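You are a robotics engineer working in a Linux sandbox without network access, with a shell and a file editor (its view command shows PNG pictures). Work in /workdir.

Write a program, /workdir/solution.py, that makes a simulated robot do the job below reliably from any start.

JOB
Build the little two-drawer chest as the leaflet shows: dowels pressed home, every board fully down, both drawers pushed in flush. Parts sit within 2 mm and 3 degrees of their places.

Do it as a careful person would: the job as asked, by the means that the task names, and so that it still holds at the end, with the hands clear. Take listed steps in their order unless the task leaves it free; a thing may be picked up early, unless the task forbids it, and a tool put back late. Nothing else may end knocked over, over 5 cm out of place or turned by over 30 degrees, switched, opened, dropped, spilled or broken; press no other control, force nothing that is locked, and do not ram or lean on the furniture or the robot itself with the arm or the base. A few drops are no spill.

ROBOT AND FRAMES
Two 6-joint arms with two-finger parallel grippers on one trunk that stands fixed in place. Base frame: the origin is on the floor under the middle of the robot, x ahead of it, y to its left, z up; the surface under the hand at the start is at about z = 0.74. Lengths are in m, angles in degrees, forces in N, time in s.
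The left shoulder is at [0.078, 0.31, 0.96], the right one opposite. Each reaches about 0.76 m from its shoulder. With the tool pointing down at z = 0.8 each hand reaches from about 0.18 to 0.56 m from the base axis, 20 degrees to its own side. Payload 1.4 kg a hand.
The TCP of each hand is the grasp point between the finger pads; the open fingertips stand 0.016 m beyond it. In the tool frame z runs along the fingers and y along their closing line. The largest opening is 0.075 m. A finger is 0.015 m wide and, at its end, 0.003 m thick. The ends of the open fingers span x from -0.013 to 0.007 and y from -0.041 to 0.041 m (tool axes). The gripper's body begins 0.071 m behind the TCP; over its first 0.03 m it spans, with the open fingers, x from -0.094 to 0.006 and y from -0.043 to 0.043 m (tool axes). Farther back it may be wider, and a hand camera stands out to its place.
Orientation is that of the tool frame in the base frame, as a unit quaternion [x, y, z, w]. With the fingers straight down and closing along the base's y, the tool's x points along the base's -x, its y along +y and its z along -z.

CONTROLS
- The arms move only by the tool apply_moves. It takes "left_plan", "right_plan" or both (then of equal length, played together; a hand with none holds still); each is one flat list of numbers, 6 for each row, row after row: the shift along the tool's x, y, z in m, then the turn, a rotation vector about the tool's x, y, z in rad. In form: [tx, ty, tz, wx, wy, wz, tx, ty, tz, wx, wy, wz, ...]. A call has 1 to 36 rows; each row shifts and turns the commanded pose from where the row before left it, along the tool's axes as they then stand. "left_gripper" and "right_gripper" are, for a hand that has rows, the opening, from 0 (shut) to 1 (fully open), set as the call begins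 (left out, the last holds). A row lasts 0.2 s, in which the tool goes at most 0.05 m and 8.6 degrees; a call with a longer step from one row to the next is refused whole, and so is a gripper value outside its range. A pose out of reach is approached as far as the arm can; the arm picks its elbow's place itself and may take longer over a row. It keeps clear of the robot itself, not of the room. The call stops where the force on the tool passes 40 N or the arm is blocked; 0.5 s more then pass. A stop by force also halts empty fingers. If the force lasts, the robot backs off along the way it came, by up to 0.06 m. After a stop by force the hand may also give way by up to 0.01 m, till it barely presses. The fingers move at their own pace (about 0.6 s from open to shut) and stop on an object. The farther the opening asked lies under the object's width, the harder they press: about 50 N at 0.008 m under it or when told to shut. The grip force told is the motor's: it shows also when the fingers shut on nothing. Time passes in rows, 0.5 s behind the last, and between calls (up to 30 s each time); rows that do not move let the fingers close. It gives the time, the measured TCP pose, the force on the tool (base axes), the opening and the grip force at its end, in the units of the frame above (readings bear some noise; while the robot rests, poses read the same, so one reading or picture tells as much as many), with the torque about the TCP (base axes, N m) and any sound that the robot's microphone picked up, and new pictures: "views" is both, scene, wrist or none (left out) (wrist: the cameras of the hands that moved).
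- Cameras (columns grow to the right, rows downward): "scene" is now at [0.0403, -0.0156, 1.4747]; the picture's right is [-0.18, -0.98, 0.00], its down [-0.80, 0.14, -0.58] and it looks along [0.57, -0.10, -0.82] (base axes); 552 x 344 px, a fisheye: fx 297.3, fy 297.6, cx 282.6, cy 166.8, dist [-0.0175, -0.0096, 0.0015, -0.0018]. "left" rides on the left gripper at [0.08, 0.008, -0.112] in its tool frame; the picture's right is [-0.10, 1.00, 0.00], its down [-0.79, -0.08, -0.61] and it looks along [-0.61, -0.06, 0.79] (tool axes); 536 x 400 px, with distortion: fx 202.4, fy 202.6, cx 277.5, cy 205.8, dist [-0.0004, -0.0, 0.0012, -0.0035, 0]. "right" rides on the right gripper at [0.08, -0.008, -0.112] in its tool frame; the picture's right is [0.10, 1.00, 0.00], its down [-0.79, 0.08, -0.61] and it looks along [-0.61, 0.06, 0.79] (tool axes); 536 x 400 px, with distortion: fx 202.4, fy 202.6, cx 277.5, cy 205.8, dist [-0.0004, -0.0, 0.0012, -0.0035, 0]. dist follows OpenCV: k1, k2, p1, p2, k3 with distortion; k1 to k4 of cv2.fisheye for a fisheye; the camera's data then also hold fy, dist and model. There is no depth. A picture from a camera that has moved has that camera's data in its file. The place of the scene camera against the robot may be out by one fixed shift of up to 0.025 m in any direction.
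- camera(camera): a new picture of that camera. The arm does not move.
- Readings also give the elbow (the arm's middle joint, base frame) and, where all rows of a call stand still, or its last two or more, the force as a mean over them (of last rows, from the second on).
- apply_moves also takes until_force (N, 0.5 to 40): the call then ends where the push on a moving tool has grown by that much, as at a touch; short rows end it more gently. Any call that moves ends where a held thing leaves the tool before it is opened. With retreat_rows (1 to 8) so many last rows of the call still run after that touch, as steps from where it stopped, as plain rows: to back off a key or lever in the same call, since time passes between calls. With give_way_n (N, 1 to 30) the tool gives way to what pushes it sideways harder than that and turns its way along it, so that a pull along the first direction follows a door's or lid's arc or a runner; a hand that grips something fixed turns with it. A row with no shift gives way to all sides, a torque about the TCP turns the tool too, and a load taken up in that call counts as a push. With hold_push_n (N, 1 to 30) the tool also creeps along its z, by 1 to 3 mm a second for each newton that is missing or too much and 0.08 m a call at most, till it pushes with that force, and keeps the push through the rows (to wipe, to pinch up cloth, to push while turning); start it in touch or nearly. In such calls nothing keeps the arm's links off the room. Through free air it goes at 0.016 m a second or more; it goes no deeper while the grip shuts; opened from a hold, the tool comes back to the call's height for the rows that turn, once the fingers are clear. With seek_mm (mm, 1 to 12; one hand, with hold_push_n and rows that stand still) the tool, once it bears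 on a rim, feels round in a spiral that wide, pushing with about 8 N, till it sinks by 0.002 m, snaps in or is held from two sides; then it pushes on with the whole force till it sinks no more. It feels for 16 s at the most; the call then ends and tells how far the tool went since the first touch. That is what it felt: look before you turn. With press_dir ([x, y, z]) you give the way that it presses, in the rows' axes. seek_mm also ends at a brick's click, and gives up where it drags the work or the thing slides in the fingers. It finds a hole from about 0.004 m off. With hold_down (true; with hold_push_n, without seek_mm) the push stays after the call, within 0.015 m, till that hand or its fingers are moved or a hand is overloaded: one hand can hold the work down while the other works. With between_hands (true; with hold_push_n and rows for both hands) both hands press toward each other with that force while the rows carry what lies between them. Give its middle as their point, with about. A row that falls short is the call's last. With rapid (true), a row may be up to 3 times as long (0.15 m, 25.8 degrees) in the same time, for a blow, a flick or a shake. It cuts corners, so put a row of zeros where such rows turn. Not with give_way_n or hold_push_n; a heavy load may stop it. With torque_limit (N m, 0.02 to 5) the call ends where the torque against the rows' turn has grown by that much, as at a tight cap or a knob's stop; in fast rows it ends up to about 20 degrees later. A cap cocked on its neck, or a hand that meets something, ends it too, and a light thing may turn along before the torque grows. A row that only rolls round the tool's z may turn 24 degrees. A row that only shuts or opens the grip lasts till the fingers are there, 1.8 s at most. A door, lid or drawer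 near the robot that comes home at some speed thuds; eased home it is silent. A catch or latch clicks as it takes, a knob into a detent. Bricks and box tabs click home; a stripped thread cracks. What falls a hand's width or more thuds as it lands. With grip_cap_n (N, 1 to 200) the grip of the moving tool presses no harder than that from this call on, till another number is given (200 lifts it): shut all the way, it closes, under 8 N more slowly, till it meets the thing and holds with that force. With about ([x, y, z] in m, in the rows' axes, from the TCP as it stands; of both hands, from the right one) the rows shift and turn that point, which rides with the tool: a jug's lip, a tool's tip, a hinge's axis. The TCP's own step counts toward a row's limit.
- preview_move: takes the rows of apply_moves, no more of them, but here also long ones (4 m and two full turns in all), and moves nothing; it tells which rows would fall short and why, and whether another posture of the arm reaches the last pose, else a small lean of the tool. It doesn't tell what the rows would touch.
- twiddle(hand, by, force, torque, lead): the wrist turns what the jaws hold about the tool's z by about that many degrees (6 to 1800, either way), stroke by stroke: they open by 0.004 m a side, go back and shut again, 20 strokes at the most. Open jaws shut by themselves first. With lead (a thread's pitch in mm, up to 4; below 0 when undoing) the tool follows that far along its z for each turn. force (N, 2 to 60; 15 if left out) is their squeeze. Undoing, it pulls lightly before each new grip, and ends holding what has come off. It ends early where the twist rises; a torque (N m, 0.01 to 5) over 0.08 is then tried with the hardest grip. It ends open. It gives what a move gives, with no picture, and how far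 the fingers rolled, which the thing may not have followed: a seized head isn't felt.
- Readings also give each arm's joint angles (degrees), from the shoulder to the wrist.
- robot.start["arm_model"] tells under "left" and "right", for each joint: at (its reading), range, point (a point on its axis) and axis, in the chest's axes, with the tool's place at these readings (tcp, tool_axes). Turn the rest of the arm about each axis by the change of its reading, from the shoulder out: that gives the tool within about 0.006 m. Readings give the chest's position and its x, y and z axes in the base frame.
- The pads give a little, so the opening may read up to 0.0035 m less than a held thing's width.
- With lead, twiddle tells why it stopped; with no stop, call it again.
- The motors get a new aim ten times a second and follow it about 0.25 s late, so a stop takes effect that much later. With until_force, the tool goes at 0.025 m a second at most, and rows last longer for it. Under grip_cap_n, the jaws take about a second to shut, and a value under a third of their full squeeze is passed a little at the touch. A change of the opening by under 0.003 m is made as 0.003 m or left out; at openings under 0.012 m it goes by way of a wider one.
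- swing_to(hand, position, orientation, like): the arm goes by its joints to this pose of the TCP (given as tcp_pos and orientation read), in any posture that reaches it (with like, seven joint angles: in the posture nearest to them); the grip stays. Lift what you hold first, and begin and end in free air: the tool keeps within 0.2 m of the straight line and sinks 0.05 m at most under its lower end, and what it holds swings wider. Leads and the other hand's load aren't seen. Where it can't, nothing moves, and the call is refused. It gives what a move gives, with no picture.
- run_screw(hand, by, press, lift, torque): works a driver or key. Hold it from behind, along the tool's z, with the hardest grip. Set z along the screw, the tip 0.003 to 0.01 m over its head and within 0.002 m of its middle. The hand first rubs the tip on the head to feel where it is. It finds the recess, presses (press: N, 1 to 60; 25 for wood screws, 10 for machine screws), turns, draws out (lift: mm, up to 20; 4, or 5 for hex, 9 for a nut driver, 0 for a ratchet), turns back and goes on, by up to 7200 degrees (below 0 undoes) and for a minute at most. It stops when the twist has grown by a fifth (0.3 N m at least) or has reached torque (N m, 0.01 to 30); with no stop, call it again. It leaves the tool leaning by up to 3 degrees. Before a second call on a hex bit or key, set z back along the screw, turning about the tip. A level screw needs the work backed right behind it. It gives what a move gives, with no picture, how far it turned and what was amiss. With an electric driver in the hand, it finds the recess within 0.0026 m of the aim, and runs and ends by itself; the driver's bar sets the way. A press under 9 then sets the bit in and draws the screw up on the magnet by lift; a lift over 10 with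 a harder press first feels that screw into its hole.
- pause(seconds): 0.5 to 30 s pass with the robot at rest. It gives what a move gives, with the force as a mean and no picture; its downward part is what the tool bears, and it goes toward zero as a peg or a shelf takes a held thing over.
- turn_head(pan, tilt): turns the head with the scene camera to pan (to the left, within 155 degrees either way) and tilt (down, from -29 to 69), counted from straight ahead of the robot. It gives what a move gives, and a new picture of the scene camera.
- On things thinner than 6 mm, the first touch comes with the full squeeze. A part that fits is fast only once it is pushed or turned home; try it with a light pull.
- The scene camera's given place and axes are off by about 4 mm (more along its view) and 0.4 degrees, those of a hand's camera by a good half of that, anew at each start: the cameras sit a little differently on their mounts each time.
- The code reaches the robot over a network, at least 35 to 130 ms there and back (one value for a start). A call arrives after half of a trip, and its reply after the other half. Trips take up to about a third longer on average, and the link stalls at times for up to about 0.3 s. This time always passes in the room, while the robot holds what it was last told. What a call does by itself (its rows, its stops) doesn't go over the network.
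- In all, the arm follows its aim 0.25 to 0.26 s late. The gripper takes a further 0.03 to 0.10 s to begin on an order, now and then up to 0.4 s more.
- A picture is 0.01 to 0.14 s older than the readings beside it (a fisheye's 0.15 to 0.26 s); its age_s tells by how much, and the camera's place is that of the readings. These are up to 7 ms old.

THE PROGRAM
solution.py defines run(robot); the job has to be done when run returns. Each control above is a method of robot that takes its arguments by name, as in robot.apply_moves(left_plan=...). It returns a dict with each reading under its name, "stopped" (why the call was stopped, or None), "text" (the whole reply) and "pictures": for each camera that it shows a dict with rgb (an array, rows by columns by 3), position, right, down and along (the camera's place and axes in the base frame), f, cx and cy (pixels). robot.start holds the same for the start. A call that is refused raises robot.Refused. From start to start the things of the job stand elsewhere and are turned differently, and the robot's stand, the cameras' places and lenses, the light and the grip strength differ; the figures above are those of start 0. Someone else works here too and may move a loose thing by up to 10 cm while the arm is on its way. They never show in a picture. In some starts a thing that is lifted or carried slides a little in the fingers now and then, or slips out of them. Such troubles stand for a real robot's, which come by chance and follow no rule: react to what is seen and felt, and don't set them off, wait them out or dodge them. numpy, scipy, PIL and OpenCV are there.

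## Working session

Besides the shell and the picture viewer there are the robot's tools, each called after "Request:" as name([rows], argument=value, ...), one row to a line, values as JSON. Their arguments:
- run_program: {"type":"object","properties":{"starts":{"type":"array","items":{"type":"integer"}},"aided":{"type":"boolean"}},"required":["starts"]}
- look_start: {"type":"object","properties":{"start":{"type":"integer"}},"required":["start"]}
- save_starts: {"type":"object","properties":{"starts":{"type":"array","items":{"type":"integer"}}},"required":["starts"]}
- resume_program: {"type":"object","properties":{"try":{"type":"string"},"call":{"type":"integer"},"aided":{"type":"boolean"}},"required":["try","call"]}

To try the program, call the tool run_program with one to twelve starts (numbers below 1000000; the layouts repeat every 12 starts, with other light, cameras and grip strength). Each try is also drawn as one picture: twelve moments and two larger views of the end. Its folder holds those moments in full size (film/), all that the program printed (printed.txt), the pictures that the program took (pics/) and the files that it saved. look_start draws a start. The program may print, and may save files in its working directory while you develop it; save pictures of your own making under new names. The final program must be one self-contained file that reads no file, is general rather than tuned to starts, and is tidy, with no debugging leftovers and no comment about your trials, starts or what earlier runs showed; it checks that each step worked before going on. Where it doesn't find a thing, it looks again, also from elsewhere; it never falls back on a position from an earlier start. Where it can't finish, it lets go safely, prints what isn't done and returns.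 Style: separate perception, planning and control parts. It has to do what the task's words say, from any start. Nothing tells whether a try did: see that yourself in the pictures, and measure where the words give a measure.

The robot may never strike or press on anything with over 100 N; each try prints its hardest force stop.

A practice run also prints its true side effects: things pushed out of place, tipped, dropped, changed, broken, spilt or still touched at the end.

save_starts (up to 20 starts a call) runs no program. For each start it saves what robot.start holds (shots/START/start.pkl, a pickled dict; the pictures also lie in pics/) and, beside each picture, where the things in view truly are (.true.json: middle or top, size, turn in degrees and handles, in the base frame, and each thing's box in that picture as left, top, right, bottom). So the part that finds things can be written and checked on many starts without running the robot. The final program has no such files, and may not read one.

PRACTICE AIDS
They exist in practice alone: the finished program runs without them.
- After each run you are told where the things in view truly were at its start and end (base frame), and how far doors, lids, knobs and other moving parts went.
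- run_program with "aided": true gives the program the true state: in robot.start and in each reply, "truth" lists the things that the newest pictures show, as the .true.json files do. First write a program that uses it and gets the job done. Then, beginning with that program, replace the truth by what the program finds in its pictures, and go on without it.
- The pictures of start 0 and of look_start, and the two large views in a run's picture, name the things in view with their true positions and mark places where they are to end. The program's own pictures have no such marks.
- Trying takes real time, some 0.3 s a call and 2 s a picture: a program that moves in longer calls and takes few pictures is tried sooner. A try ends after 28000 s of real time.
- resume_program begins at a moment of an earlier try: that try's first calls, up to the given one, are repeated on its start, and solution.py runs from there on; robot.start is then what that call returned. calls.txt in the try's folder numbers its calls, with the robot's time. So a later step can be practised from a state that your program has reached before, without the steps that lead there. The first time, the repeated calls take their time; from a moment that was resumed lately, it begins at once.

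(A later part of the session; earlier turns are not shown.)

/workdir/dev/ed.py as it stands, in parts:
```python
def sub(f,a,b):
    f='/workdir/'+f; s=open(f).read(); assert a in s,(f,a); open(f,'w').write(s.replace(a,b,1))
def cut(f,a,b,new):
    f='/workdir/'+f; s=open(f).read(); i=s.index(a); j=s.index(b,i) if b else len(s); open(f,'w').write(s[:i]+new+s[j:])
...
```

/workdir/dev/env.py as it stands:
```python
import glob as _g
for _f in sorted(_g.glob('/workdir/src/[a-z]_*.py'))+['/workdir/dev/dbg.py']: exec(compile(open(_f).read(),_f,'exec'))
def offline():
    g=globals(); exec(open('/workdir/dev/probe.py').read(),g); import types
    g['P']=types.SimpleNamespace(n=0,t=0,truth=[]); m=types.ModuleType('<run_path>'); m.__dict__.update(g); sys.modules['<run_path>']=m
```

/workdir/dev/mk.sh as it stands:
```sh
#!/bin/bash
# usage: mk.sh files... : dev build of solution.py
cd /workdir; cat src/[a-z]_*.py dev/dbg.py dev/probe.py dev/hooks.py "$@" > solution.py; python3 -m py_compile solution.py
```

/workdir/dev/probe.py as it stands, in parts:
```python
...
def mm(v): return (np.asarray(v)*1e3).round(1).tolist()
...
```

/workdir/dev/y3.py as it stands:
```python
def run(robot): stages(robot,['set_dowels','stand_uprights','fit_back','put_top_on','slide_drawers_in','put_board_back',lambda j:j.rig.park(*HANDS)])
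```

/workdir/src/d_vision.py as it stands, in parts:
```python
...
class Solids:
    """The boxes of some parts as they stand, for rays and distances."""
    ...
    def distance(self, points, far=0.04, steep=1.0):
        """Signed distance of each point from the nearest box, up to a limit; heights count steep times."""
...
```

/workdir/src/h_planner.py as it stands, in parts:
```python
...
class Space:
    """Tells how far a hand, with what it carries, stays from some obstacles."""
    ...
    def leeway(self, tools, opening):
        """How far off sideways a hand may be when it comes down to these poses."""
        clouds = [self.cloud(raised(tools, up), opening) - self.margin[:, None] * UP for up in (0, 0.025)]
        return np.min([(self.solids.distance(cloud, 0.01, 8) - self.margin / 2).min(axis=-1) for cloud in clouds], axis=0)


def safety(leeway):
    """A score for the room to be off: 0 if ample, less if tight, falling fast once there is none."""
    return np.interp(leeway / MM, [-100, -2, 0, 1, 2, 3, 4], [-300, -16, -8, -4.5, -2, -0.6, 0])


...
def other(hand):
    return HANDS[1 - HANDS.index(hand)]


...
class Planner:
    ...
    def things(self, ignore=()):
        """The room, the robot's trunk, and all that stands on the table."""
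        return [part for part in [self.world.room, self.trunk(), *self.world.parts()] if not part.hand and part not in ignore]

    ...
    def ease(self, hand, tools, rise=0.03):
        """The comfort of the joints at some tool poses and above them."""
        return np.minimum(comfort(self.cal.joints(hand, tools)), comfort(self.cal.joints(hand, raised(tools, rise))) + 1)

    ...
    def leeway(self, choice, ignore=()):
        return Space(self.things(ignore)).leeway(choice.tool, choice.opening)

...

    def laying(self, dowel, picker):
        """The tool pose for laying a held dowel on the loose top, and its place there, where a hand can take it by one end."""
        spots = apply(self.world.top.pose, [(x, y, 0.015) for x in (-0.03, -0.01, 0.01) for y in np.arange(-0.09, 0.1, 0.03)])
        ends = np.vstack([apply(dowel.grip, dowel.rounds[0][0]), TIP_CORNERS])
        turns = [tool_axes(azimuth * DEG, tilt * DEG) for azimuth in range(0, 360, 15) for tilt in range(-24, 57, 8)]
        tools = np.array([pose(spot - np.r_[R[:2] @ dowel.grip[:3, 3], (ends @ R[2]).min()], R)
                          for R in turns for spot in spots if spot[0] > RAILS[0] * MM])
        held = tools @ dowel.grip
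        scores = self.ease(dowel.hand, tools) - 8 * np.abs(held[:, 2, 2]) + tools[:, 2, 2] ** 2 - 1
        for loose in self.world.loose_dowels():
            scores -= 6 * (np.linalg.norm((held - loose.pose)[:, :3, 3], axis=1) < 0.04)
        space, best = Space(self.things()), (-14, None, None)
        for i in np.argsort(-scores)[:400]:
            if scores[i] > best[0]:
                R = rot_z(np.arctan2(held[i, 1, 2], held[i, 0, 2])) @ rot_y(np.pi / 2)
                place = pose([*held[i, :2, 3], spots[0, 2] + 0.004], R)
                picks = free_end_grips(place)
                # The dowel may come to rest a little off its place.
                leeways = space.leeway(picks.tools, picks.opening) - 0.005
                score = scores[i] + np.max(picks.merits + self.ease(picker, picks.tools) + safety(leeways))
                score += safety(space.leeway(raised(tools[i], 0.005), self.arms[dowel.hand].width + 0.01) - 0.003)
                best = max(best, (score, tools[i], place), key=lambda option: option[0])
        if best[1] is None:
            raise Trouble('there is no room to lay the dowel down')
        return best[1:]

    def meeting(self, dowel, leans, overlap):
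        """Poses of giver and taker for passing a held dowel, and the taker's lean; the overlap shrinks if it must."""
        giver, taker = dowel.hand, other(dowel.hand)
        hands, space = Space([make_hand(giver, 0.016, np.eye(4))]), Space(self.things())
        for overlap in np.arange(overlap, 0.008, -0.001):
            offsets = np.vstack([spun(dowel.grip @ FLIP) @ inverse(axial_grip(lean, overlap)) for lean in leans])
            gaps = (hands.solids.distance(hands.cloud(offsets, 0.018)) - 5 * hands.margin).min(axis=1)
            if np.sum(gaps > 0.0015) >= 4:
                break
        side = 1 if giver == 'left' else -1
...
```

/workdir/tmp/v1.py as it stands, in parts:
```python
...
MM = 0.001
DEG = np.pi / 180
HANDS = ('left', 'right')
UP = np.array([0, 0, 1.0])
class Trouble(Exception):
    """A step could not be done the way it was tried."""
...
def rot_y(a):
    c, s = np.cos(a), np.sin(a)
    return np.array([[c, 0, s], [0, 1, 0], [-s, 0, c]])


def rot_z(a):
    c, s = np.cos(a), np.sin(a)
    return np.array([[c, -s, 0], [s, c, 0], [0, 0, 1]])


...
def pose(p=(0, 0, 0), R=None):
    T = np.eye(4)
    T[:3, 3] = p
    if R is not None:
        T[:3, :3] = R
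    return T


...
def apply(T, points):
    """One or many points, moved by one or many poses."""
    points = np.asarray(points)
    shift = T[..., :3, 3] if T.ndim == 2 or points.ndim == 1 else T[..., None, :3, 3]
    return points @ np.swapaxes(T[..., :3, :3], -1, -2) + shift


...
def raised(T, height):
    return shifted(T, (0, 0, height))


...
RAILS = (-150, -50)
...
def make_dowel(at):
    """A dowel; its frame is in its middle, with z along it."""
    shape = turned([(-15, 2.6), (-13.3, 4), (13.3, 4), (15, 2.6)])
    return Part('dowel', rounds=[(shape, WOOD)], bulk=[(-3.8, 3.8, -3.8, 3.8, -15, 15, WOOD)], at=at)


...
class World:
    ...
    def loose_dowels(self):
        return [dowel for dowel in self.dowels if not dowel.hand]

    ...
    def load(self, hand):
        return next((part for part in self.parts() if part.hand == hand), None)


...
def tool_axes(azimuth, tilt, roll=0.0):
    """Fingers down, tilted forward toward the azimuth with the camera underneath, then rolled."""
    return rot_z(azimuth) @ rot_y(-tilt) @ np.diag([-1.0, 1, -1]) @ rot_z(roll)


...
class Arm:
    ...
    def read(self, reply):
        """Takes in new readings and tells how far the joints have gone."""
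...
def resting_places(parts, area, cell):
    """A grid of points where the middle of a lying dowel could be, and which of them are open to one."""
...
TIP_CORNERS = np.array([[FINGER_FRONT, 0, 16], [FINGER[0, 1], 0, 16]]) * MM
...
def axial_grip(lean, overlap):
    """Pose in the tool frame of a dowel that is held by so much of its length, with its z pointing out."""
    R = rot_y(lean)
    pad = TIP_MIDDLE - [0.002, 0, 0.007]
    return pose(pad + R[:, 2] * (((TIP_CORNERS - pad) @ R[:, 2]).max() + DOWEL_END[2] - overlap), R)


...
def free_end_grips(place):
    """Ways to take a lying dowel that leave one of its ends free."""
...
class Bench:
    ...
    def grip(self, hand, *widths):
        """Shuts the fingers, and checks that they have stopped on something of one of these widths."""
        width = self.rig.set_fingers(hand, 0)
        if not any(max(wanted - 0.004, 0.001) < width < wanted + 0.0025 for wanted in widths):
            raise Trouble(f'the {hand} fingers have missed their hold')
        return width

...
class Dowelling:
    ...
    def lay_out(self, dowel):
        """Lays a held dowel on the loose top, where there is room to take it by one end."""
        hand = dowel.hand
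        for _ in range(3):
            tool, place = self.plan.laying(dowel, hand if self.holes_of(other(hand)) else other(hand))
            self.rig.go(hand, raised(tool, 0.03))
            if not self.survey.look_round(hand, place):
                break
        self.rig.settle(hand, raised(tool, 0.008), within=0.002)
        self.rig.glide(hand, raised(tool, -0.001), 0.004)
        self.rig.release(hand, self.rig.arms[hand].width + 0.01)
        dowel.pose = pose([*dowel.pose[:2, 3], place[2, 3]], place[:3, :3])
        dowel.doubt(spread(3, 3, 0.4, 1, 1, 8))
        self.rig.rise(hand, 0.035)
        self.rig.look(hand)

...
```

```bash
cd /workdir; python3 - <<'E'
exec(open('/workdir/dev/ed.py').read())
cut(H,"    def laying(self, dowel, picker):","    def meeting(",'''    def laying(self, dowel, picker):
        """The tool pose for laying a held dowel down, and its place then: on the loose top, or else anywhere in the open."""
        on_top = apply(self.world.top.pose, [(x, y, 0.015) for x in (-0.03, -0.01, 0.01) for y in np.arange(-0.09, 0.1, 0.03)])
        points, open_ = resting_places(self.things(), (-0.12, 0.15, -0.32, 0.33), 0.03)
        anywhere = points[open_ & (Solids(self.things()).distance(points + 0.02 * UP) > 0.024)] - 0.0045 * UP
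        for spots in (on_top[on_top[:, 0] > RAILS[0] * MM], anywhere):
            tool, place = self.laying_at(dowel, picker, spots)
            if tool is not None:
                return tool, place
        raise Trouble('there is no room to lay the dowel down')

    def laying_at(self, dowel, picker, spots):
        """The best way to lay a held dowel at one of some spots so that a hand can take it by one end."""
        ends = np.vstack([apply(dowel.grip, dowel.rounds[0][0]), TIP_CORNERS])
        turns = [tool_axes(azimuth * DEG, tilt * DEG) for azimuth in range(0, 360, 15) for tilt in range(-24, 57, 8)]
        tools = np.reshape([pose(spot - np.r_[R[:2] @ dowel.grip[:3, 3], (ends @ R[2]).min()], R)
                            for R in turns for spot in spots], (-1, 4, 4))
        held = tools @ dowel.grip
        scores = self.ease(dowel.hand, tools) - 8 * np.abs(held[:, 2, 2]) + tools[:, 2, 2] ** 2 - 1
        for loose in self.world.loose_dowels():
            scores -= 6 * (np.linalg.norm((held - loose.pose)[:, :3, 3], axis=1) < 0.04)
        space, best = Space(self.things()), (-14, None, None)
        for i in np.argsort(-scores)[:400]:
            if scores[i] > best[0]:
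                R = rot_z(np.arctan2(held[i, 1, 2], held[i, 0, 2])) @ rot_y(np.pi / 2)
                place = pose([*held[i, :2, 3], spots[i % len(spots), 2] + 0.004], R)
                picks = free_end_grips(place)
                # The dowel may come to rest a little off its place.
                leeways = space.leeway(picks.tools, picks.opening) - 0.005
                score = scores[i] + np.max(picks.merits + self.ease(picker, picks.tools) + safety(leeways))
                score += safety(space.leeway(raised(tools[i], 0.005), self.arms[dowel.hand].width + 0.01) - 0.003)
                best = max(best, (score, tools[i], place), key=lambda option: option[0])
        return best[1:]

''')
sub(L,'''"""Lays a held dowel on the loose top, where there is room to take it by one end."""''','''"""Lays a held dowel down where there is room to take it by one end."""''')
E
cat > /tmp/t1.py <<'E'
exec(open('/workdir/dev/env.py').read()); offline()
import time
for s in (138,140,142,146,148):
    job=load(f'040_start{s}/set_dowels'); pl=job.rig.plan; w=job.world
    for hand in HANDS:
      for g in (axial_grip(20*DEG,0.012), pose([0,0,0.012],np.c_[[1.,0,0],[0,0,-1],[0,1,0]])):
        d=make_dowel(np.eye(4)); d.hand,d.grip=hand,g; w.dowels=[d]; job.rig.arms[hand].width=0.007 if g[1,2]==0 else 0.03
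        t=time.time(); a=pl.laying(d,other(hand))[1]
        keep_=w.top.pose; w.top.pose=pose((-0.3,0,0.025))
        try: b=mm(pl.laying(d,other(hand))[1][:3,3])
        except Trouble as e: b=e
        w.top.pose=keep_
        print(s,hand,mm(a[:3,3]),b,round(time.time()-t,1))
E
python3 /tmp/t1.py; grep -n "def distance" -A28 src/d_vision.py
```

```text
138 left [-108.8, 119.8, 44.1] [-120.0, 160.0, 3.3] 1.7
138 left [-128.2, -60.3, 44.1] [-120.0, 10.0, 3.3] 1.8
138 right [-108.2, -60.2, 44.1] [-60.0, -20.0, 3.3] 1.6
138 right [-88.5, 29.8, 44.1] [-30.0, 10.0, 3.3] 1.6
140 left [-109.3, 89.9, 44.0] [-120.0, 130.0, 3.3] 1.8
140 left [-128.7, -60.2, 43.8] [-120.0, 10.0, 3.3] 1.7
140 right [-108.6, -90.1, 43.8] [-30.0, -50.0, 3.3] 1.6
140 right [-109.3, 89.9, 44.0] [-120.0, -20.0, 3.3] 1.6
142 left [-128.3, 118.4, 44.2] [-120.0, 130.0, 3.3] 1.7
142 left [-88.3, 118.5, 44.3] [-120.0, 190.0, 3.3] 1.8
142 right [-128.0, -61.6, 44.1] [-60.0, -20.0, 3.3] 1.5
142 right [-108.0, -61.5, 44.1] [-90.0, 10.0, 3.3] 1.6
146 left [-108.2, -91.2, 44.2] [0.0, -170.0, 15.3] 1.6
146 left [-108.2, -91.2, 44.2] [-120.0, -170.0, 15.3] 1.7
146 right [-88.2, -91.1, 44.3] [-30.0, -110.0, 3.3] 1.7
146 right [-108.2, -91.2, 44.2] [-60.0, -170.0, 15.3] 1.7
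148 left [-140.8, -60.1, 44.1] [-30.0, -140.0, 3.3] 1.7
148 left [-120.8, -60.1, 44.1] [0.0, -170.0, 15.3] 1.8
148 right [-120.8, -60.1, 44.1] [90.0, -80.0, 21.0] 1.7
148 right [-140.8, -60.1, 44.1] [-90.0, -170.0, 15.3] 1.7
108:    def distance(self, points, far=0.04, steep=1.0):
109-        """Signed distance of each point from the nearest box, up to a limit; heights count steep times."""
110-        flat = points.reshape(-1, 3).astype(np.float32)
111-        order = np.argsort(flat[:, 1])
112-        x, y, z = ordered = np.ascontiguousarray(flat[order].T)
113-        least = np.full(len(flat), far, np.float32)
114-        reach = np.einsum('bij,bj->bi', np.abs(self.axes), self.half) + far
115-        low, high = self.middle - reach, self.middle + reach
116-        for b in np.flatnonzero(np.all((high > ordered.min(axis=1)) & (low < ordered.max(axis=1)), axis=1)):
117-            i, j = np.searchsorted(y, np.float32([low[b, 1], high[b, 1]]))
118-            near = i + np.flatnonzero((z[i:j] < high[b, 2]) & (x[i:j] > low[b, 0]) & (x[i:j] < high[b, 0]))
119-            beyond = np.abs(self.axes[b].T @ (ordered[:, near] - self.middle[b][:, None])) - self.half[b][:, None]
120-            beyond[np.abs(self.axes[b, 2]).argmax()] *= steep
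121-            outside = np.sqrt(np.square(np.maximum(beyond, 0)).sum(axis=0))
122-            least[near] = np.minimum(least[near], outside + np.minimum(beyond.max(axis=0), 0))
123-        result = np.empty_like(least)
124-        result[order] = least
125-        return result.reshape(points.shape[:-1])
126-
127-
128-def box_pieces(picture, part):
129-    """Short pieces (from, to) of the box edges of a part that face the camera."""
130-    eye = apply(inverse(part.pose), picture.pose[:3, 3])
131-    lines = []
132-    for lo, hi, _ in part.boxes:
133-        ends = (lo, hi)
134-        facing = (eye < lo, eye > hi)
135-        for axis, a, b in BOX_EDGES:
136-            i, j = (axis + 1) % 3, (axis + 2) % 3
```

```bash
cd /workdir; cat src/*.py > tmp/v2.py; dev/mk.sh dev/y3.py; (timeout 500 python3 dev/mock.py 0 5 2>&1 | tail -n 6)
```

```text
layout 0: set_dowels 710 1210; stand_uprights 909 1548; fit_back 973 1664; put_top_on 1029 1755; slide_drawers_in 1219 2077; put_board_back 1260 2144; <lambda> 1262 2153; calls 1262 t 2153.2000000000057 cpu 75
layout 5: set_dowels 609 1055; stand_uprights 814 1390; fit_back 878 1507; put_top_on 932 1604; slide_drawers_in 1128 1951; put_board_back 1161 2005; <lambda> 1163 2014; calls 1163 t 2014.4000000000046 cpu 58
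```

Request:
run_program(starts=[162,163,164,165,166,167,168,169,170,171,172,173], aided=true)

```text
start 162: the program ran to its end; ended at 2175 s after 1078 calls; force stops 0; side effects: none; picture: runs/042_start162/film.png
truly, at the start (base frame, m): chest plinth middle [0.588, -0.048, 0.757], turned -92.0 degrees; chest side middle [0.512, 0.234, 0.791], turned -92.0 degrees; chest partition middle [0.503, 0.14, 0.791], turned -92.0 degrees; chest side middle [0.511, 0.187, 0.791], turned -92.0 degrees; hardboard back middle [0.514, 0.277, 0.786], turned -2.0 degrees; chest top middle [0.403, -0.041, 0.794], turned -92.0 degrees; trinket drawer middle [0.401, -0.335, 0.785], turned -156.0 degrees; trinket drawer middle [0.58, -0.328, 0.785], turned -92.0 degrees; fluted dowel middle [0.42, -0.194, 0.753], turned 112.0 degrees; fluted dowel middle [0.537, -0.196, 0.753], turned 50.0 degrees; fluted dowel middle [0.682, -0.267, 0.75], turned -33.0 degrees; purple t-shirt middle [0.529, 0.457, 0.773], its own corners (two of the hem, then the upper outer ends) [[0.551, 0.401, 0.741], [0.504, 0.451, 0.741], [0.54, 0.563, 0.744], [0.565, 0.485, 0.741]], the middle of its top edge [0.559, 0.47, 0.802], 18% lying open; blue work board middle [0.503, -0.045, 0.757], turned -92.0 degrees
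truly, at the end (base frame, m): chest plinth middle [0.592, -0.045, 0.757], turned -92.0 degrees; chest side middle [0.596, 0.083, 0.808], turned -92.0 degrees; chest partition middle [0.586, -0.045, 0.808], turned -92.0 degrees; chest side middle [0.589, -0.173, 0.808], turned -92.0 degrees; chest top middle [0.592, -0.045, 0.861], turned -92.0 degrees; trinket drawer middle [0.577, 0.019, 0.802], turned -92.0 degrees; trinket drawer middle [0.573, -0.108, 0.802], turned -91.0 degrees; folded teal t-shirt middle [0.51, -0.583, 0.771], turned -89.0 degrees; purple t-shirt middle [0.529, 0.457, 0.773], its own corners (two of the hem, then the upper outer ends) [[0.551, 0.401, 0.741], [0.504, 0.451, 0.741], [0.54, 0.563, 0.744], [0.565, 0.485, 0.741]], the middle of its top edge [0.559, 0.47, 0.802], 18% lying open; folded teal t-shirt middle [0.518, -0.578, 0.75], turned -91.0 degrees
set_dowels 588 1169; stand_uprights 790 1542; fit_back 853 1681; put_top_on 889 1750; slide_drawers_in 1045 2102; put_board_back 1076 2166; <lambda> 1078 2175; calls 1078 t 2175.4 cpu 120

start 163: the program ran to its end; ended at 2024 s after 1000 calls; force stops 0; side effects: none; picture: runs/042_start163/film.png
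truly, at the start (base frame, m): chest plinth middle [0.571, 0.168, 0.757], turned -89.0 degrees; chest side middle [0.482, 0.446, 0.791], turned -89.0 degrees; chest partition middle [0.477, 0.352, 0.791], turned -89.0 degrees; chest side middle [0.483, 0.399, 0.791], turned -89.0 degrees; hardboard back middle [0.482, 0.489, 0.786], turned 1.0 degrees; chest top middle [0.386, 0.166, 0.794], turned -89.0 degrees; trinket drawer middle [0.404, -0.114, 0.785], turned -89.0 degrees; trinket drawer middle [0.607, -0.119, 0.785], turned -146.0 degrees; fluted dowel middle [0.395, -0.045, 0.753], turned 62.0 degrees; fluted dowel middle [0.483, 0.054, 0.753], turned 76.0 degrees; fluted dowel middle [0.678, 0.117, 0.744], turned 14.0 degrees; fluted dowel middle [0.416, -0.034, 0.753], turned 76.0 degrees; blue work board middle [0.486, 0.167, 0.757], turned -89.0 degrees; folded teal t-shirt middle [0.51, -0.383, 0.771], turned -89.0 degrees; folded teal t-shirt middle [0.518, -0.378, 0.75], turned -91.0 degrees
truly, at the end (base frame, m): chest plinth middle [0.574, 0.17, 0.757], turned -89.0 degrees; chest side middle [0.572, 0.298, 0.808], turned -89.0 degrees; chest partition middle [0.568, 0.169, 0.808], turned -90.0 degrees; chest side middle [0.576, 0.042, 0.808], turned -90.0 degrees; chest top middle [0.574, 0.17, 0.861], turned -89.0 degrees; trinket drawer middle [0.558, 0.105, 0.802], turned -90.0 degrees; trinket drawer middle [0.556, 0.233, 0.802], turned -90.0 degrees; folded teal t-shirt middle [0.51, -0.383, 0.771], turned -89.0 degrees; purple t-shirt middle [0.529, 0.658, 0.773], its own corners (two of the hem, then the upper outer ends) [[0.551, 0.601, 0.741], [0.504, 0.651, 0.741], [0.539, 0.763, 0.744], [0.565, 0.686, 0.741]], the middle of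 its top edge [0.559, 0.67, 0.802], 18% lying open; folded teal t-shirt middle [0.518, -0.378, 0.75], turned -91.0 degrees
Trying again: no loose dowel can be taken
set_dowels 589 1186; stand_uprights 721 1447; fit_back 760 1529; put_top_on 819 1631; slide_drawers_in 970 1964; put_board_back 998 2015; <lambda> 1000 2024; calls 1000 t 2024.4 cpu 115

start 164: the program ran to its end; ended at 1953 s after 928 calls; force stops 0; side effects: none; picture: runs/042_start164/film.png
truly, at the start (base frame, m): chest plinth middle [0.6, -0.012, 0.757], turned -91.0 degrees; chest side middle [0.521, 0.269, 0.791], turned -91.0 degrees; chest partition middle [0.512, 0.175, 0.791], turned -91.0 degrees; chest side middle [0.52, 0.222, 0.791], turned -91.0 degrees; hardboard back middle [0.522, 0.312, 0.786], turned -1.0 degrees; chest top middle [0.415, -0.008, 0.794], turned -91.0 degrees; trinket drawer middle [0.425, -0.288, 0.785], turned -91.0 degrees; trinket drawer middle [0.568, -0.29, 0.785], turned 178.0 degrees; fluted dowel middle [0.429, -0.216, 0.753], turned 95.0 degrees; fluted dowel middle [0.628, -0.167, 0.753], turned 60.0 degrees; fluted dowel middle [0.597, -0.163, 0.753], turned 101.0 degrees; fluted dowel middle [0.651, -0.228, 0.753], turned 146.0 degrees; purple t-shirt middle [0.529, 0.507, 0.773], its own corners (two of the hem, then the upper outer ends) [[0.551, 0.451, 0.741], [0.504, 0.501, 0.741], [0.54, 0.613, 0.744], [0.565, 0.535, 0.741]], the middle of its top edge [0.559, 0.52, 0.802], 18% lying open; blue work board middle [0.515, -0.01, 0.757], turned -91.0 degrees; folded teal t-shirt middle [0.51, -0.533, 0.771], turned -89.0 degrees; folded teal t-shirt middle [0.518, -0.528, 0.75], turned -91.0 degrees
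truly, at the end (base frame, m): chest plinth middle [0.593, -0.013, 0.757], turned -92.0 degrees; chest side middle [0.596, 0.115, 0.808], turned -92.0 degrees; chest partition middle [0.586, -0.013, 0.808], turned -92.0 degrees; chest side middle [0.589, -0.141, 0.808], turned -92.0 degrees; chest top middle [0.592, -0.013, 0.861], turned -92.0 degrees; trinket drawer middle [0.577, 0.051, 0.802], turned -92.0 degrees; trinket drawer middle [0.574, -0.076, 0.802], turned -91.0 degrees; folded teal t-shirt middle [0.51, -0.533, 0.771], turned -89.0 degrees; purple t-shirt middle [0.529, 0.507, 0.773], its own corners (two of the hem, then the upper outer ends) [[0.551, 0.451, 0.741], [0.504, 0.501, 0.741], [0.54, 0.613, 0.744], [0.565, 0.535, 0.741]], the middle of its top edge [0.559, 0.52, 0.802], 18% lying open; folded teal t-shirt middle [0.518, -0.528, 0.75], turned -91.0 degrees
set_dowels 497 1024; stand_uprights 639 1310; fit_back 702 1445; put_top_on 745 1532; slide_drawers_in 893 1878; put_board_back 926 1943; <lambda> 928 1953; calls 928 t 1952.6 cpu 110

start 165: the program ran to its end; ended at 1869 s after 919 calls; force stops 0; side effects: none; picture: runs/042_start165/film.png
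truly, at the start (base frame, m): chest plinth middle [0.585, 0.1, 0.757], turned -90.0 degrees; chest side middle [0.5, 0.379, 0.791], turned -90.0 degrees; chest partition middle [0.494, 0.285, 0.791], turned -90.0 degrees; chest side middle [0.5, 0.332, 0.791], turned -90.0 degrees; hardboard back middle [0.5, 0.422, 0.786], turned 0.0 degrees; chest top middle [0.4, 0.1, 0.794], turned -90.0 degrees; trinket drawer middle [0.415, -0.18, 0.785], turned -90.0 degrees; trinket drawer middle [0.582, -0.2, 0.785], turned 78.0 degrees; fluted dowel middle [0.492, -0.018, 0.753], turned -57.0 degrees; fluted dowel middle [0.442, -0.048, 0.753], turned -50.0 degrees; fluted dowel middle [0.478, -0.049, 0.753], turned 87.0 degrees; fluted dowel middle [0.522, -0.103, 0.753], turned 95.0 degrees; folded teal t-shirt middle [0.51, -0.433, 0.771], turned -89.0 degrees; blue work board middle [0.5, 0.1, 0.757], turned -90.0 degrees; folded teal t-shirt middle [0.518, -0.428, 0.75], turned -91.0 degrees
truly, at the end (base frame, m): chest plinth middle [0.579, 0.099, 0.757], turned -90.0 degrees; chest side middle [0.58, 0.227, 0.808], turned -91.0 degrees; chest partition middle [0.572, 0.099, 0.808], turned -90.0 degrees; chest side middle [0.579, -0.029, 0.808], turned -90.0 degrees; chest top middle [0.579, 0.099, 0.861], turned -90.0 degrees; trinket drawer middle [0.562, 0.164, 0.802], turned -91.0 degrees; trinket drawer middle [0.56, 0.035, 0.802], turned -89.0 degrees; folded teal t-shirt middle [0.51, -0.433, 0.771], turned -89.0 degrees; purple t-shirt middle [0.529, 0.607, 0.773], its own corners (two of the hem, then the upper outer ends) [[0.551, 0.551, 0.741], [0.504, 0.601, 0.741], [0.54, 0.713, 0.744], [0.565, 0.635, 0.741]], the middle of its top edge [0.559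, 0.62, 0.802], 18% lying open; folded teal t-shirt middle [0.518, -0.428, 0.75], turned -91.0 degrees
set_dowels 546 1078; stand_uprights 666 1316; fit_back 711 1417; put_top_on 745 1488; slide_drawers_in 885 1795; put_board_back 917 1860; <lambda> 919 1869; calls 919 t 1869.4 cpu 106

start 166: the program ran to its end; ended at 2007 s after 956 calls; force stops 0; side effects: none; picture: runs/042_start166/film.png
truly, at the start (base frame, m): chest plinth middle [0.585, -0.05, 0.757], turned -90.0 degrees; chest side middle [0.5, 0.229, 0.791], turned -90.0 degrees; chest partition middle [0.493, 0.135, 0.791], turned -90.0 degrees; chest side middle [0.5, 0.182, 0.791], turned -90.0 degrees; hardboard back middle [0.5, 0.272, 0.786], turned 0.0 degrees; chest top middle [0.4, -0.05, 0.794], turned -90.0 degrees; trinket drawer middle [0.397, -0.354, 0.785], turned -157.0 degrees; trinket drawer middle [0.687, -0.346, 0.785], turned -104.0 degrees; fluted dowel middle [0.416, -0.201, 0.753], turned -71.0 degrees; fluted dowel middle [0.44, -0.228, 0.767], turned -90.0 degrees; fluted dowel middle [0.557, -0.292, 0.753], turned -79.0 degrees; fluted dowel middle [0.707, -0.133, 0.744], turned -21.0 degrees; purple t-shirt middle [0.529, 0.457, 0.773], its own corners (two of the hem, then the upper outer ends) [[0.551, 0.401, 0.741], [0.504, 0.451, 0.741], [0.54, 0.563, 0.744], [0.565, 0.485, 0.741]], the middle of its top edge [0.559, 0.47, 0.802], 18% lying open; folded teal t-shirt middle [0.51, -0.583, 0.771], turned -89.0 degrees; folded teal t-shirt middle [0.518, -0.578, 0.75], turned -91.0 degrees
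truly, at the end (base frame, m): chest plinth middle [0.581, -0.053, 0.757], turned -91.0 degrees; chest side middle [0.582, 0.075, 0.808], turned -91.0 degrees; chest partition middle [0.575, -0.053, 0.808], turned -91.0 degrees; chest side middle [0.58, -0.18, 0.808], turned -90.0 degrees; chest top middle [0.581, -0.053, 0.861], turned -91.0 degrees; trinket drawer middle [0.564, 0.012, 0.802], turned -91.0 degrees; trinket drawer middle [0.563, -0.117, 0.802], turned -90.0 degrees; folded teal t-shirt middle [0.51, -0.583, 0.771], turned -89.0 degrees; purple t-shirt middle [0.529, 0.457, 0.773], its own corners (two of the hem, then the upper outer ends) [[0.551, 0.401, 0.741], [0.504, 0.451, 0.741], [0.54, 0.563, 0.744], [0.565, 0.485, 0.741]], the middle of its top edge [0.559, 0.47, 0.802], 18% lying open; folded teal t-shirt middle [0.518, -0.578, 0.75], turned -91.0 degrees
Trying again: the left hand does not reach
set_dowels 509 1047; stand_uprights 658 1359; fit_back 714 1486; put_top_on 781 1609; slide_drawers_in 922 1937; put_board_back 954 1998; <lambda> 956 2007; calls 956 t 2007.2 cpu 112

start 167: the program ran to its end; ended at 2242 s after 1064 calls; force stops 0; side effects: none; picture: runs/042_start167/film.png
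truly, at the start (base frame, m): chest plinth middle [0.635, -0.05, 0.757], turned -90.0 degrees; chest side middle [0.55, 0.229, 0.791], turned -90.0 degrees; chest partition middle [0.543, 0.135, 0.791], turned -90.0 degrees; chest side middle [0.55, 0.182, 0.791], turned -90.0 degrees; hardboard back middle [0.55, 0.272, 0.786], turned 0.0 degrees; chest top middle [0.45, -0.05, 0.794], turned -90.0 degrees; trinket drawer middle [0.424, -0.352, 0.785], turned -138.0 degrees; trinket drawer middle [0.642, -0.362, 0.785], turned -101.0 degrees; fluted dowel middle [0.552, -0.256, 0.753], turned 55.0 degrees; fluted dowel middle [0.703, -0.229, 0.753], turned -54.0 degrees; fluted dowel middle [0.45, -0.205, 0.753], turned 82.0 degrees; fluted dowel middle [0.743, -0.127, 0.744], turned 2.0 degrees; fluted dowel middle [0.556, -0.204, 0.753], turned 70.0 degrees; blue work board middle [0.55, -0.05, 0.757], turned -90.0 degrees; purple t-shirt middle [0.579, 0.457, 0.773], its own corners (two of the hem, then the upper outer ends) [[0.601, 0.401, 0.741], [0.554, 0.451, 0.741], [0.59, 0.563, 0.744], [0.615, 0.485, 0.741]], the middle of its top edge [0.609, 0.47, 0.802], 18% lying open
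truly, at the end (base frame, m): chest plinth middle [0.639, -0.052, 0.757], turned -90.0 degrees; chest side middle [0.64, 0.076, 0.808], turned -90.0 degrees; chest partition middle [0.632, -0.052, 0.808], turned -90.0 degrees; chest side middle [0.637, -0.18, 0.808], turned -91.0 degrees; chest top middle [0.638, -0.052, 0.861], turned -91.0 degrees; trinket drawer middle [0.622, 0.012, 0.802], turned -91.0 degrees; trinket drawer middle [0.62, -0.116, 0.802], turned -90.0 degrees; folded teal t-shirt middle [0.56, -0.583, 0.771], turned -89.0 degrees; purple t-shirt middle [0.579, 0.457, 0.773], its own corners (two of the hem, then the upper outer ends) [[0.601, 0.401, 0.741], [0.554, 0.451, 0.741], [0.59, 0.563, 0.744], [0.615, 0.485, 0.741]], the middle of its top edge [0.609, 0.47, 0.802], 18% lying open; folded teal t-shirt middle [0.568, -0.578, 0.75], turned -91.0 degrees
set_dowels 637 1314; stand_uprights 782 1609; fit_back 837 1734; put_top_on 879 1819; slide_drawers_in 1027 2167; put_board_back 1062 2232; <lambda> 1064 2242; calls 1064 t 2242.2 cpu 128

start 168: the program ran to its end; ended at 2050 s after 1015 calls; force stops 0; side effects: none; picture: runs/042_start168/film.png
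truly, at the start (base frame, m): chest plinth middle [0.62, 0.015, 0.757], turned -90.0 degrees; chest side middle [0.535, 0.294, 0.791], turned -90.0 degrees; chest partition middle [0.528, 0.2, 0.791], turned -90.0 degrees; chest side middle [0.535, 0.247, 0.791], turned -90.0 degrees; hardboard back middle [0.535, 0.337, 0.786], turned 0.0 degrees; chest top middle [0.435, 0.015, 0.794], turned -90.0 degrees; trinket drawer middle [0.451, -0.265, 0.785], turned -90.0 degrees; trinket drawer middle [0.623, -0.265, 0.785], turned -90.0 degrees; fluted dowel middle [0.46, -0.189, 0.753], turned 73.0 degrees; fluted dowel middle [0.534, -0.136, 0.753], turned 57.0 degrees; blue work board middle [0.535, 0.015, 0.757], turned -90.0 degrees; folded teal t-shirt middle [0.56, -0.483, 0.771], turned -89.0 degrees; folded teal t-shirt middle [0.569, -0.478, 0.75], turned -91.0 degrees
truly, at the end (base frame, m): chest plinth middle [0.619, 0.016, 0.757], turned -90.0 degrees; chest side middle [0.619, 0.144, 0.808], turned -90.0 degrees; chest partition middle [0.613, 0.016, 0.808], turned -89.0 degrees; chest side middle [0.62, -0.112, 0.808], turned -90.0 degrees; chest top middle [0.619, 0.016, 0.861], turned -90.0 degrees; trinket drawer middle [0.601, 0.079, 0.802], turned -89.0 degrees; trinket drawer middle [0.601, -0.048, 0.802], turned -90.0 degrees; folded teal t-shirt middle [0.56, -0.483, 0.771], turned -89.0 degrees; purple t-shirt middle [0.579, 0.558, 0.773], its own corners (two of the hem, then the upper outer ends) [[0.601, 0.501, 0.741], [0.554, 0.551, 0.741], [0.589, 0.663, 0.744], [0.615, 0.586, 0.741]], the middle of its top edge [0.609, 0.57, 0.802], 18% lying open; folded teal t-shirt middle [0.569, -0.478, 0.75], turned -91.0 degrees
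set_dowels 616 1206; stand_uprights 751 1477; fit_back 811 1604; put_top_on 842 1671; slide_drawers_in 981 1979; put_board_back 1013 2040; <lambda> 1015 2050; calls 1015 t 2049.7 cpu 112

start 169: the program ran to its end; ended at 2084 s after 1041 calls; force stops 0; side effects: none; picture: runs/042_start169/film.png
truly, at the start (base frame, m): chest plinth middle [0.585, 0.1, 0.757], turned -90.0 degrees; chest side middle [0.5, 0.379, 0.791], turned -90.0 degrees; chest partition middle [0.494, 0.285, 0.791], turned -90.0 degrees; chest side middle [0.5, 0.332, 0.791], turned -90.0 degrees; hardboard back middle [0.5, 0.422, 0.786], turned 0.0 degrees; chest top middle [0.4, 0.1, 0.794], turned -90.0 degrees; trinket drawer middle [0.415, -0.18, 0.785], turned -90.0 degrees; trinket drawer middle [0.56, -0.184, 0.785], turned 174.0 degrees; fluted dowel middle [0.445, -0.107, 0.753], turned 38.0 degrees; fluted dowel middle [0.377, -0.053, 0.753], turned 71.0 degrees; fluted dowel middle [0.385, -0.107, 0.753], turned -83.0 degrees; folded teal t-shirt middle [0.51, -0.433, 0.771], turned -89.0 degrees; folded teal t-shirt middle [0.518, -0.428, 0.75], turned -91.0 degrees; purple t-shirt middle [0.529, 0.607, 0.773], its own corners (two of the hem, then the upper outer ends) [[0.551, 0.551, 0.741], [0.504, 0.601, 0.741], [0.54, 0.713, 0.744], [0.565, 0.635, 0.741]], the middle of its top edge [0.559, 0.62, 0.802], 18% lying open
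truly, at the end (base frame, m): chest plinth middle [0.584, 0.1, 0.757], turned -90.0 degrees; chest side middle [0.583, 0.228, 0.808], turned -90.0 degrees; chest partition middle [0.577, 0.1, 0.808], turned -90.0 degrees; chest side middle [0.584, -0.028, 0.808], turned -90.0 degrees; chest top middle [0.583, 0.1, 0.861], turned -90.0 degrees; trinket drawer middle [0.566, 0.164, 0.802], turned -90.0 degrees; trinket drawer middle [0.566, 0.037, 0.802], turned -89.0 degrees; folded teal t-shirt middle [0.51, -0.433, 0.771], turned -89.0 degrees; purple t-shirt middle [0.529, 0.607, 0.773], its own corners (two of the hem, then the upper outer ends) [[0.551, 0.551, 0.741], [0.504, 0.601, 0.741], [0.54, 0.713, 0.744], [0.565, 0.635, 0.741]], the middle of its top edge [0.559, 0.62, 0.802], 18% lying open; folded teal t-shirt middle [0.518, -0.428, 0.75], turned -91.0 degrees
set_dowels 614 1178; stand_uprights 761 1461; Trying again: the back has not found its grooves
fit_back 835 1614; put_top_on 865 1672; slide_drawers_in 1005 2015; put_board_back 1039 2075; <lambda> 1041 2084; calls 1041 t 2084.3 cpu 120

start 170: the program ran to its end; ended at 3000 s after 1314 calls; force stops 1, the hardest at 40 N; side effects: none; picture: runs/042_start170/film.png
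truly, at the start (base frame, m): chest plinth middle [0.585, 0.2, 0.757], turned -90.0 degrees; chest side middle [0.5, 0.479, 0.791], turned -90.0 degrees; chest partition middle [0.493, 0.385, 0.791], turned -90.0 degrees; chest side middle [0.5, 0.432, 0.791], turned -90.0 degrees; hardboard back middle [0.5, 0.522, 0.786], turned 0.0 degrees; chest top middle [0.4, 0.2, 0.794], turned -90.0 degrees; trinket drawer middle [0.394, -0.1, 0.785], turned -7.0 degrees; trinket drawer middle [0.587, -0.08, 0.785], turned -90.0 degrees; fluted dowel middle [0.48, 0.022, 0.767], turned -76.0 degrees; fluted dowel middle [0.437, -0.002, 0.753], turned 68.0 degrees; fluted dowel middle [0.58, 0.053, 0.753], turned 52.0 degrees; folded teal t-shirt middle [0.51, -0.333, 0.771], turned -89.0 degrees; folded teal t-shirt middle [0.518, -0.328, 0.75], turned -91.0 degrees; blue work board middle [0.5, 0.2, 0.757], turned -90.0 degrees
truly, at the end (base frame, m): chest plinth middle [0.583, 0.201, 0.757], turned -89.0 degrees; chest side middle [0.581, 0.329, 0.808], turned -89.0 degrees; chest partition middle [0.576, 0.201, 0.808], turned -89.0 degrees; chest side middle [0.585, 0.074, 0.808], turned -88.0 degrees; chest top middle [0.582, 0.201, 0.861], turned -89.0 degrees; trinket drawer middle [0.566, 0.137, 0.802], turned -89.0 degrees; trinket drawer middle [0.563, 0.265, 0.802], turned -90.0 degrees; purple t-shirt middle [0.529, 0.708, 0.773], its own corners (two of the hem, then the upper outer ends) [[0.551, 0.651, 0.741], [0.504, 0.701, 0.741], [0.539, 0.813, 0.744], [0.565, 0.736, 0.741]], the middle of its top edge [0.559, 0.72, 0.802], 18% lying open; folded teal t-shirt middle [0.51, -0.333, 0.771], turned -89.0 degrees; folded teal t-shirt middle [0.518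, -0.328, 0.75], turned -91.0 degrees; blue work board middle [0.496, 0.199, 0.757], turned -90.0 degrees
Trying again: stopped in row 1 (left hand): the force on the tool passed its limit at 40 N (the readings are from after the stop)
Trying again: the left fingers have missed their hold
Trying again: the right fingers have missed their hold
Trying again: the right fingers have missed their hold
Trying again: no loose dowel can be taken
Trying again: no loose dowel can be taken
Trying again: the right fingers have missed their hold
set_dowels 938 2178; stand_uprights 1059 2423; fit_back 1102 2519; put_top_on 1134 2583; slide_drawers_in 1279 2927; put_board_back 1312 2990; <lambda> 1314 3000; calls 1314 t 3000.0 cpu 224

start 171: the program ran to its end; ended at 1927 s after 948 calls; force stops 0; side effects: none; picture: runs/042_start171/film.png
truly, at the start (base frame, m): chest plinth middle [0.6, 0.04, 0.757], turned -90.0 degrees; chest side middle [0.516, 0.32, 0.791], turned -90.0 degrees; chest partition middle [0.509, 0.226, 0.791], turned -90.0 degrees; chest side middle [0.516, 0.273, 0.791], turned -90.0 degrees; hardboard back middle [0.516, 0.363, 0.786], turned 0.0 degrees; chest top middle [0.415, 0.041, 0.794], turned -90.0 degrees; trinket drawer middle [0.447, -0.275, 0.785], turned -92.0 degrees; trinket drawer middle [0.601, -0.24, 0.785], turned -90.0 degrees; fluted dowel middle [0.508, -0.168, 0.753], turned -148.0 degrees; fluted dowel middle [0.691, -0.105, 0.753], turned 167.0 degrees; fluted dowel middle [0.648, -0.139, 0.753], turned 43.0 degrees; fluted dowel middle [0.457, -0.179, 0.753], turned -43.0 degrees; fluted dowel middle [0.396, -0.113, 0.753], turned 98.0 degrees; blue work board middle [0.515, 0.041, 0.757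], turned -90.0 degrees; folded teal t-shirt middle [0.51, -0.483, 0.771], turned -89.0 degrees; folded teal t-shirt middle [0.518, -0.478, 0.75], turned -91.0 degrees
truly, at the end (base frame, m): chest plinth middle [0.597, 0.04, 0.757], turned -90.0 degrees; chest side middle [0.597, 0.168, 0.808], turned -90.0 degrees; chest partition middle [0.591, 0.04, 0.808], turned -90.0 degrees; chest side middle [0.598, -0.088, 0.808], turned -90.0 degrees; chest top middle [0.597, 0.04, 0.861], turned -90.0 degrees; trinket drawer middle [0.58, -0.023, 0.802], turned -90.0 degrees; trinket drawer middle [0.58, 0.104, 0.802], turned -90.0 degrees; folded teal t-shirt middle [0.51, -0.483, 0.771], turned -89.0 degrees; purple t-shirt middle [0.529, 0.557, 0.773], its own corners (two of the hem, then the upper outer ends) [[0.551, 0.501, 0.741], [0.504, 0.551, 0.741], [0.54, 0.663, 0.744], [0.565, 0.585, 0.741]], the middle of its top edge [0.559, 0.57, 0.802], 18% lying open; folded teal t-shirt middle [0.518, -0.478, 0.75], turned -91.0 degrees
Trying again: stopped in row 7 (right hand): the held thing left the tool
set_dowels 513 1019; Trying again: stopped in row 6 (left hand): the held thing left the tool
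stand_uprights 670 1313; Trying again: the back has not found the first groove
fit_back 732 1454; put_top_on 786 1553; slide_drawers_in 910 1854; put_board_back 946 1917; <lambda> 948 1927; calls 948 t 1926.6 cpu 105

start 172: the program ran to its end; ended at 1963 s after 972 calls; force stops 0; side effects: none; picture: runs/042_start172/film.png
truly, at the start (base frame, m): chest plinth middle [0.584, 0.198, 0.757], turned -89.0 degrees; chest side middle [0.493, 0.475, 0.791], turned -89.0 degrees; chest partition middle [0.488, 0.381, 0.791], turned -89.0 degrees; chest side middle [0.494, 0.428, 0.791], turned -89.0 degrees; hardboard back middle [0.492, 0.518, 0.786], turned 1.0 degrees; chest top middle [0.399, 0.193, 0.794], turned -89.0 degrees; trinket drawer middle [0.377, -0.116, 0.785], turned -76.0 degrees; trinket drawer middle [0.542, -0.086, 0.785], turned 17.0 degrees; fluted dowel middle [0.437, -0.013, 0.753], turned 87.0 degrees; fluted dowel middle [0.398, -0.015, 0.753], turned -171.0 degrees; fluted dowel middle [0.474, 0.041, 0.753], turned 84.0 degrees; fluted dowel middle [0.702, 0.056, 0.744], turned -166.0 degrees; blue work board middle [0.499, 0.196, 0.757], turned -89.0 degrees; folded teal t-shirt middle [0.51, -0.333, 0.771], turned -89.0 degrees; folded teal t-shirt middle [0.518, -0.328, 0.75], turned -91.0 degrees
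truly, at the end (base frame, m): chest plinth middle [0.585, 0.197, 0.757], turned -89.0 degrees; chest side middle [0.582, 0.325, 0.808], turned -88.0 degrees; chest partition middle [0.579, 0.197, 0.808], turned -89.0 degrees; chest side middle [0.589, 0.069, 0.808], turned -89.0 degrees; chest top middle [0.585, 0.197, 0.861], turned -88.0 degrees; trinket drawer middle [0.568, 0.132, 0.802], turned -90.0 degrees; trinket drawer middle [0.565, 0.26, 0.802], turned -87.0 degrees; folded teal t-shirt middle [0.51, -0.333, 0.771], turned -89.0 degrees; purple t-shirt middle [0.529, 0.707, 0.773], its own corners (two of the hem, then the upper outer ends) [[0.551, 0.651, 0.741], [0.504, 0.701, 0.741], [0.54, 0.813, 0.744], [0.565, 0.735, 0.741]], the middle of its top edge [0.559, 0.72, 0.802], 18% lying open; folded teal t-shirt middle [0.518, -0.328, 0.75], turned -91.0 degrees
set_dowels 578 1173; stand_uprights 699 1413; fit_back 746 1505; put_top_on 791 1584; slide_drawers_in 934 1885; put_board_back 970 1954; <lambda> 972 1963; calls 972 t 1963.3 cpu 109

start 173: the program ran to its end; ended at 1964 s after 944 calls; force stops 0; side effects: none; picture: runs/042_start173/film.png
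truly, at the start (base frame, m): chest plinth middle [0.597, 0.155, 0.757], turned -91.0 degrees; chest side middle [0.518, 0.436, 0.791], turned -91.0 degrees; chest partition middle [0.51, 0.342, 0.791], turned -91.0 degrees; chest side middle [0.517, 0.389, 0.791], turned -91.0 degrees; hardboard back middle [0.519, 0.479, 0.786], turned -1.0 degrees; chest top middle [0.412, 0.159, 0.794], turned -91.0 degrees; trinket drawer middle [0.421, -0.121, 0.785], turned -91.0 degrees; trinket drawer middle [0.613, -0.173, 0.785], turned -96.0 degrees; fluted dowel middle [0.408, -0.019, 0.767], turned -91.0 degrees; fluted dowel middle [0.487, -0.048, 0.753], turned 76.0 degrees; fluted dowel middle [0.585, -0.045, 0.753], turned 76.0 degrees; fluted dowel middle [0.497, 0.025, 0.753], turned 10.0 degrees; fluted dowel middle [0.688, 0.011, 0.753], turned 151.0 degrees; blue work board middle [0.512, 0.157, 0.757], turned -91.0 degrees; folded teal t-shirt middle [0.51, -0.383, 0.771], turned -89.0 degrees; folded teal t-shirt middle [0.518, -0.378, 0.75], turned -91.0 degrees
truly, at the end (base frame, m): chest plinth middle [0.6, 0.154, 0.757], turned -92.0 degrees; chest side middle [0.604, 0.282, 0.808], turned -92.0 degrees; chest partition middle [0.593, 0.154, 0.808], turned -92.0 degrees; chest side middle [0.595, 0.026, 0.808], turned -92.0 degrees; chest top middle [0.599, 0.154, 0.861], turned -92.0 degrees; trinket drawer middle [0.584, 0.219, 0.802], turned -92.0 degrees; trinket drawer middle [0.578, 0.091, 0.802], turned -91.0 degrees; folded teal t-shirt middle [0.51, -0.383, 0.771], turned -89.0 degrees; purple t-shirt middle [0.529, 0.657, 0.773], its own corners (two of the hem, then the upper outer ends) [[0.551, 0.601, 0.741], [0.504, 0.651, 0.741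], [0.54, 0.763, 0.744], [0.565, 0.685, 0.741]], the middle of its top edge [0.559, 0.67, 0.802], 18% lying open; folded teal t-shirt middle [0.518, -0.378, 0.75], turned -91.0 degrees
Trying again: the right fingers have missed their hold
set_dowels 584 1191; stand_uprights 701 1433; fit_back 739 1522; put_top_on 776 1595; slide_drawers_in 908 1891; put_board_back 942 1954; <lambda> 944 1964; calls 944 t 1963.5 cpu 112
```

```bash
cd /workdir; cat dev/ends.py; python3 dev/ends.py 042
```

```text
import sys,glob,pickle,re,numpy as np
for f in sorted(sum([glob.glob(f'/workdir/runs/{p}*/log.txt') for p in sys.argv[1:]],[])):
    t=open(f).read()
    if 'checkpoint <lambda>' not in t: continue
    L=pickle.load(open(f[:-3]+'pkl','rb'))
    dz=[eval(m)[2] for m in re.findall(r'== join dowel \(.*?\]\) \((\[.*?\]),',t)]
    est=[(eval(m[0])[0]+67.5,eval(m[1])[2]) for m in re.findall(r'== join drawer \((\[.*?\]), (\[.*?\])\)',t)]
    i0=int(re.findall(r'\[(\d+) \S+ checkpoint slide_drawers_in',t)[0])
    rows={}
    for c in L[i0:]:
        T=c[2].get('truth',[])
        g=lambda n:sorted([x['centre'] for x in T if n in x['name']],key=lambda c:c[1])
        pl,top,s,p,d=g('plinth'),g('chest top'),g('side'),g('partition'),g('drawer')
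        if len(s)==2 and pl and top and len(d)==2:
            s=np.array(s); ey=s[1]-s[0]; ey/=np.linalg.norm(ey); ex=np.cross(ey,[0,0,1]); c0=np.mean([pl[0],top[0],s[0],s[1]],axis=0)
            rows[str((pl,d))]=[(np.array(x)-c0)@e*1000 for x in d for e in (ex,ey)]
    r=np.array(list(rows.values()))
    print(f[14:-8],'dowel z',[round(z) for z in dz],'est',np.round(est,1).tolist(),'true',len(r),(r.mean(axis=0)+[18.15,63.75,18.15,-63.75]).round(1) if len(r) else '', 'troubles',t.count('TROUBLE'))
042_start162 dowel z [21, 21, 21, 21, 21, 21] est [[1.0, 0.1], [0.7, 1.0]] true 9 [ 0.7  0.1  1.2 -0.1] troubles 0
042_start163 dowel z [21, 21, 21, 21, 21, 21] est [[-0.4, 0.3], [-0.1, -0.1]] true 9 [ 0.3 -0.6  0.8 -0.1] troubles 1
042_start164 dowel z [21, 21, 21, 21, 21, 21] est [[-0.1, 0.4], [0.1, -0.6]] true 11 [ 1.1 -0.2  0.8  0.1] troubles 0
042_start165 dowel z [21, 21, 21, 21, 21, 21] est [[-0.8, 1.5], [-0.7, -0.4]] true 11 [-1.1 -0.2  0.5  1.1] troubles 0
042_start166 dowel z [21, 21, 21, 21, 21, 21] est [[-0.4, 0.5], [0.1, -1.1]] true 11 [ 0.8 -0.5  0.7  0.3] troubles 1
042_start167 dowel z [21, 21, 21, 21, 21, 21] est [[-0.7, 0.8], [0.0, -0.5]] true 12 [ 0.8 -0.   0.8  0.3] troubles 0
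042_start168 dowel z [21, 21, 21, 21, 21, 21] est [[-0.1, 0.1], [-0.9, 0.1]] true 11 [ 0.4  0.2  0.8 -0.3] troubles 0
042_start169 dowel z [21, 21, 21, 21, 21, 21] est [[-1.1, 1.7], [-0.3, 0.7]] true 11 [0.4 0.3 0.6 0.5] troubles 1
042_start170 dowel z [21, 21, 21, 21, 21, 21] est [[-0.4, 0.9], [0.1, 0.2]] true 10 [ 0.7  0.1 -0.6  0.6] troubles 7
042_start171 dowel z [21, 21, 21, 21, 21, 21] est [[-0.8, -0.3], [-0.3, 0.3]] true 11 [0.5 0.4 0.8 0.2] troubles 3
042_start172 dowel z [21, 21, 21, 21, 21, 21] est [[-0.1, -0.9], [-0.5, 1.2]] true 10 [-0.7 -0.3 -0.3 -0.1] troubles 0
042_start173 dowel z [21, 21, 21, 21, 21, 21] est [[-0.4, 1.2], [-0.3, -0.4]] true 10 [-0.9 -0.3  0.2  0.6] troubles 1
```

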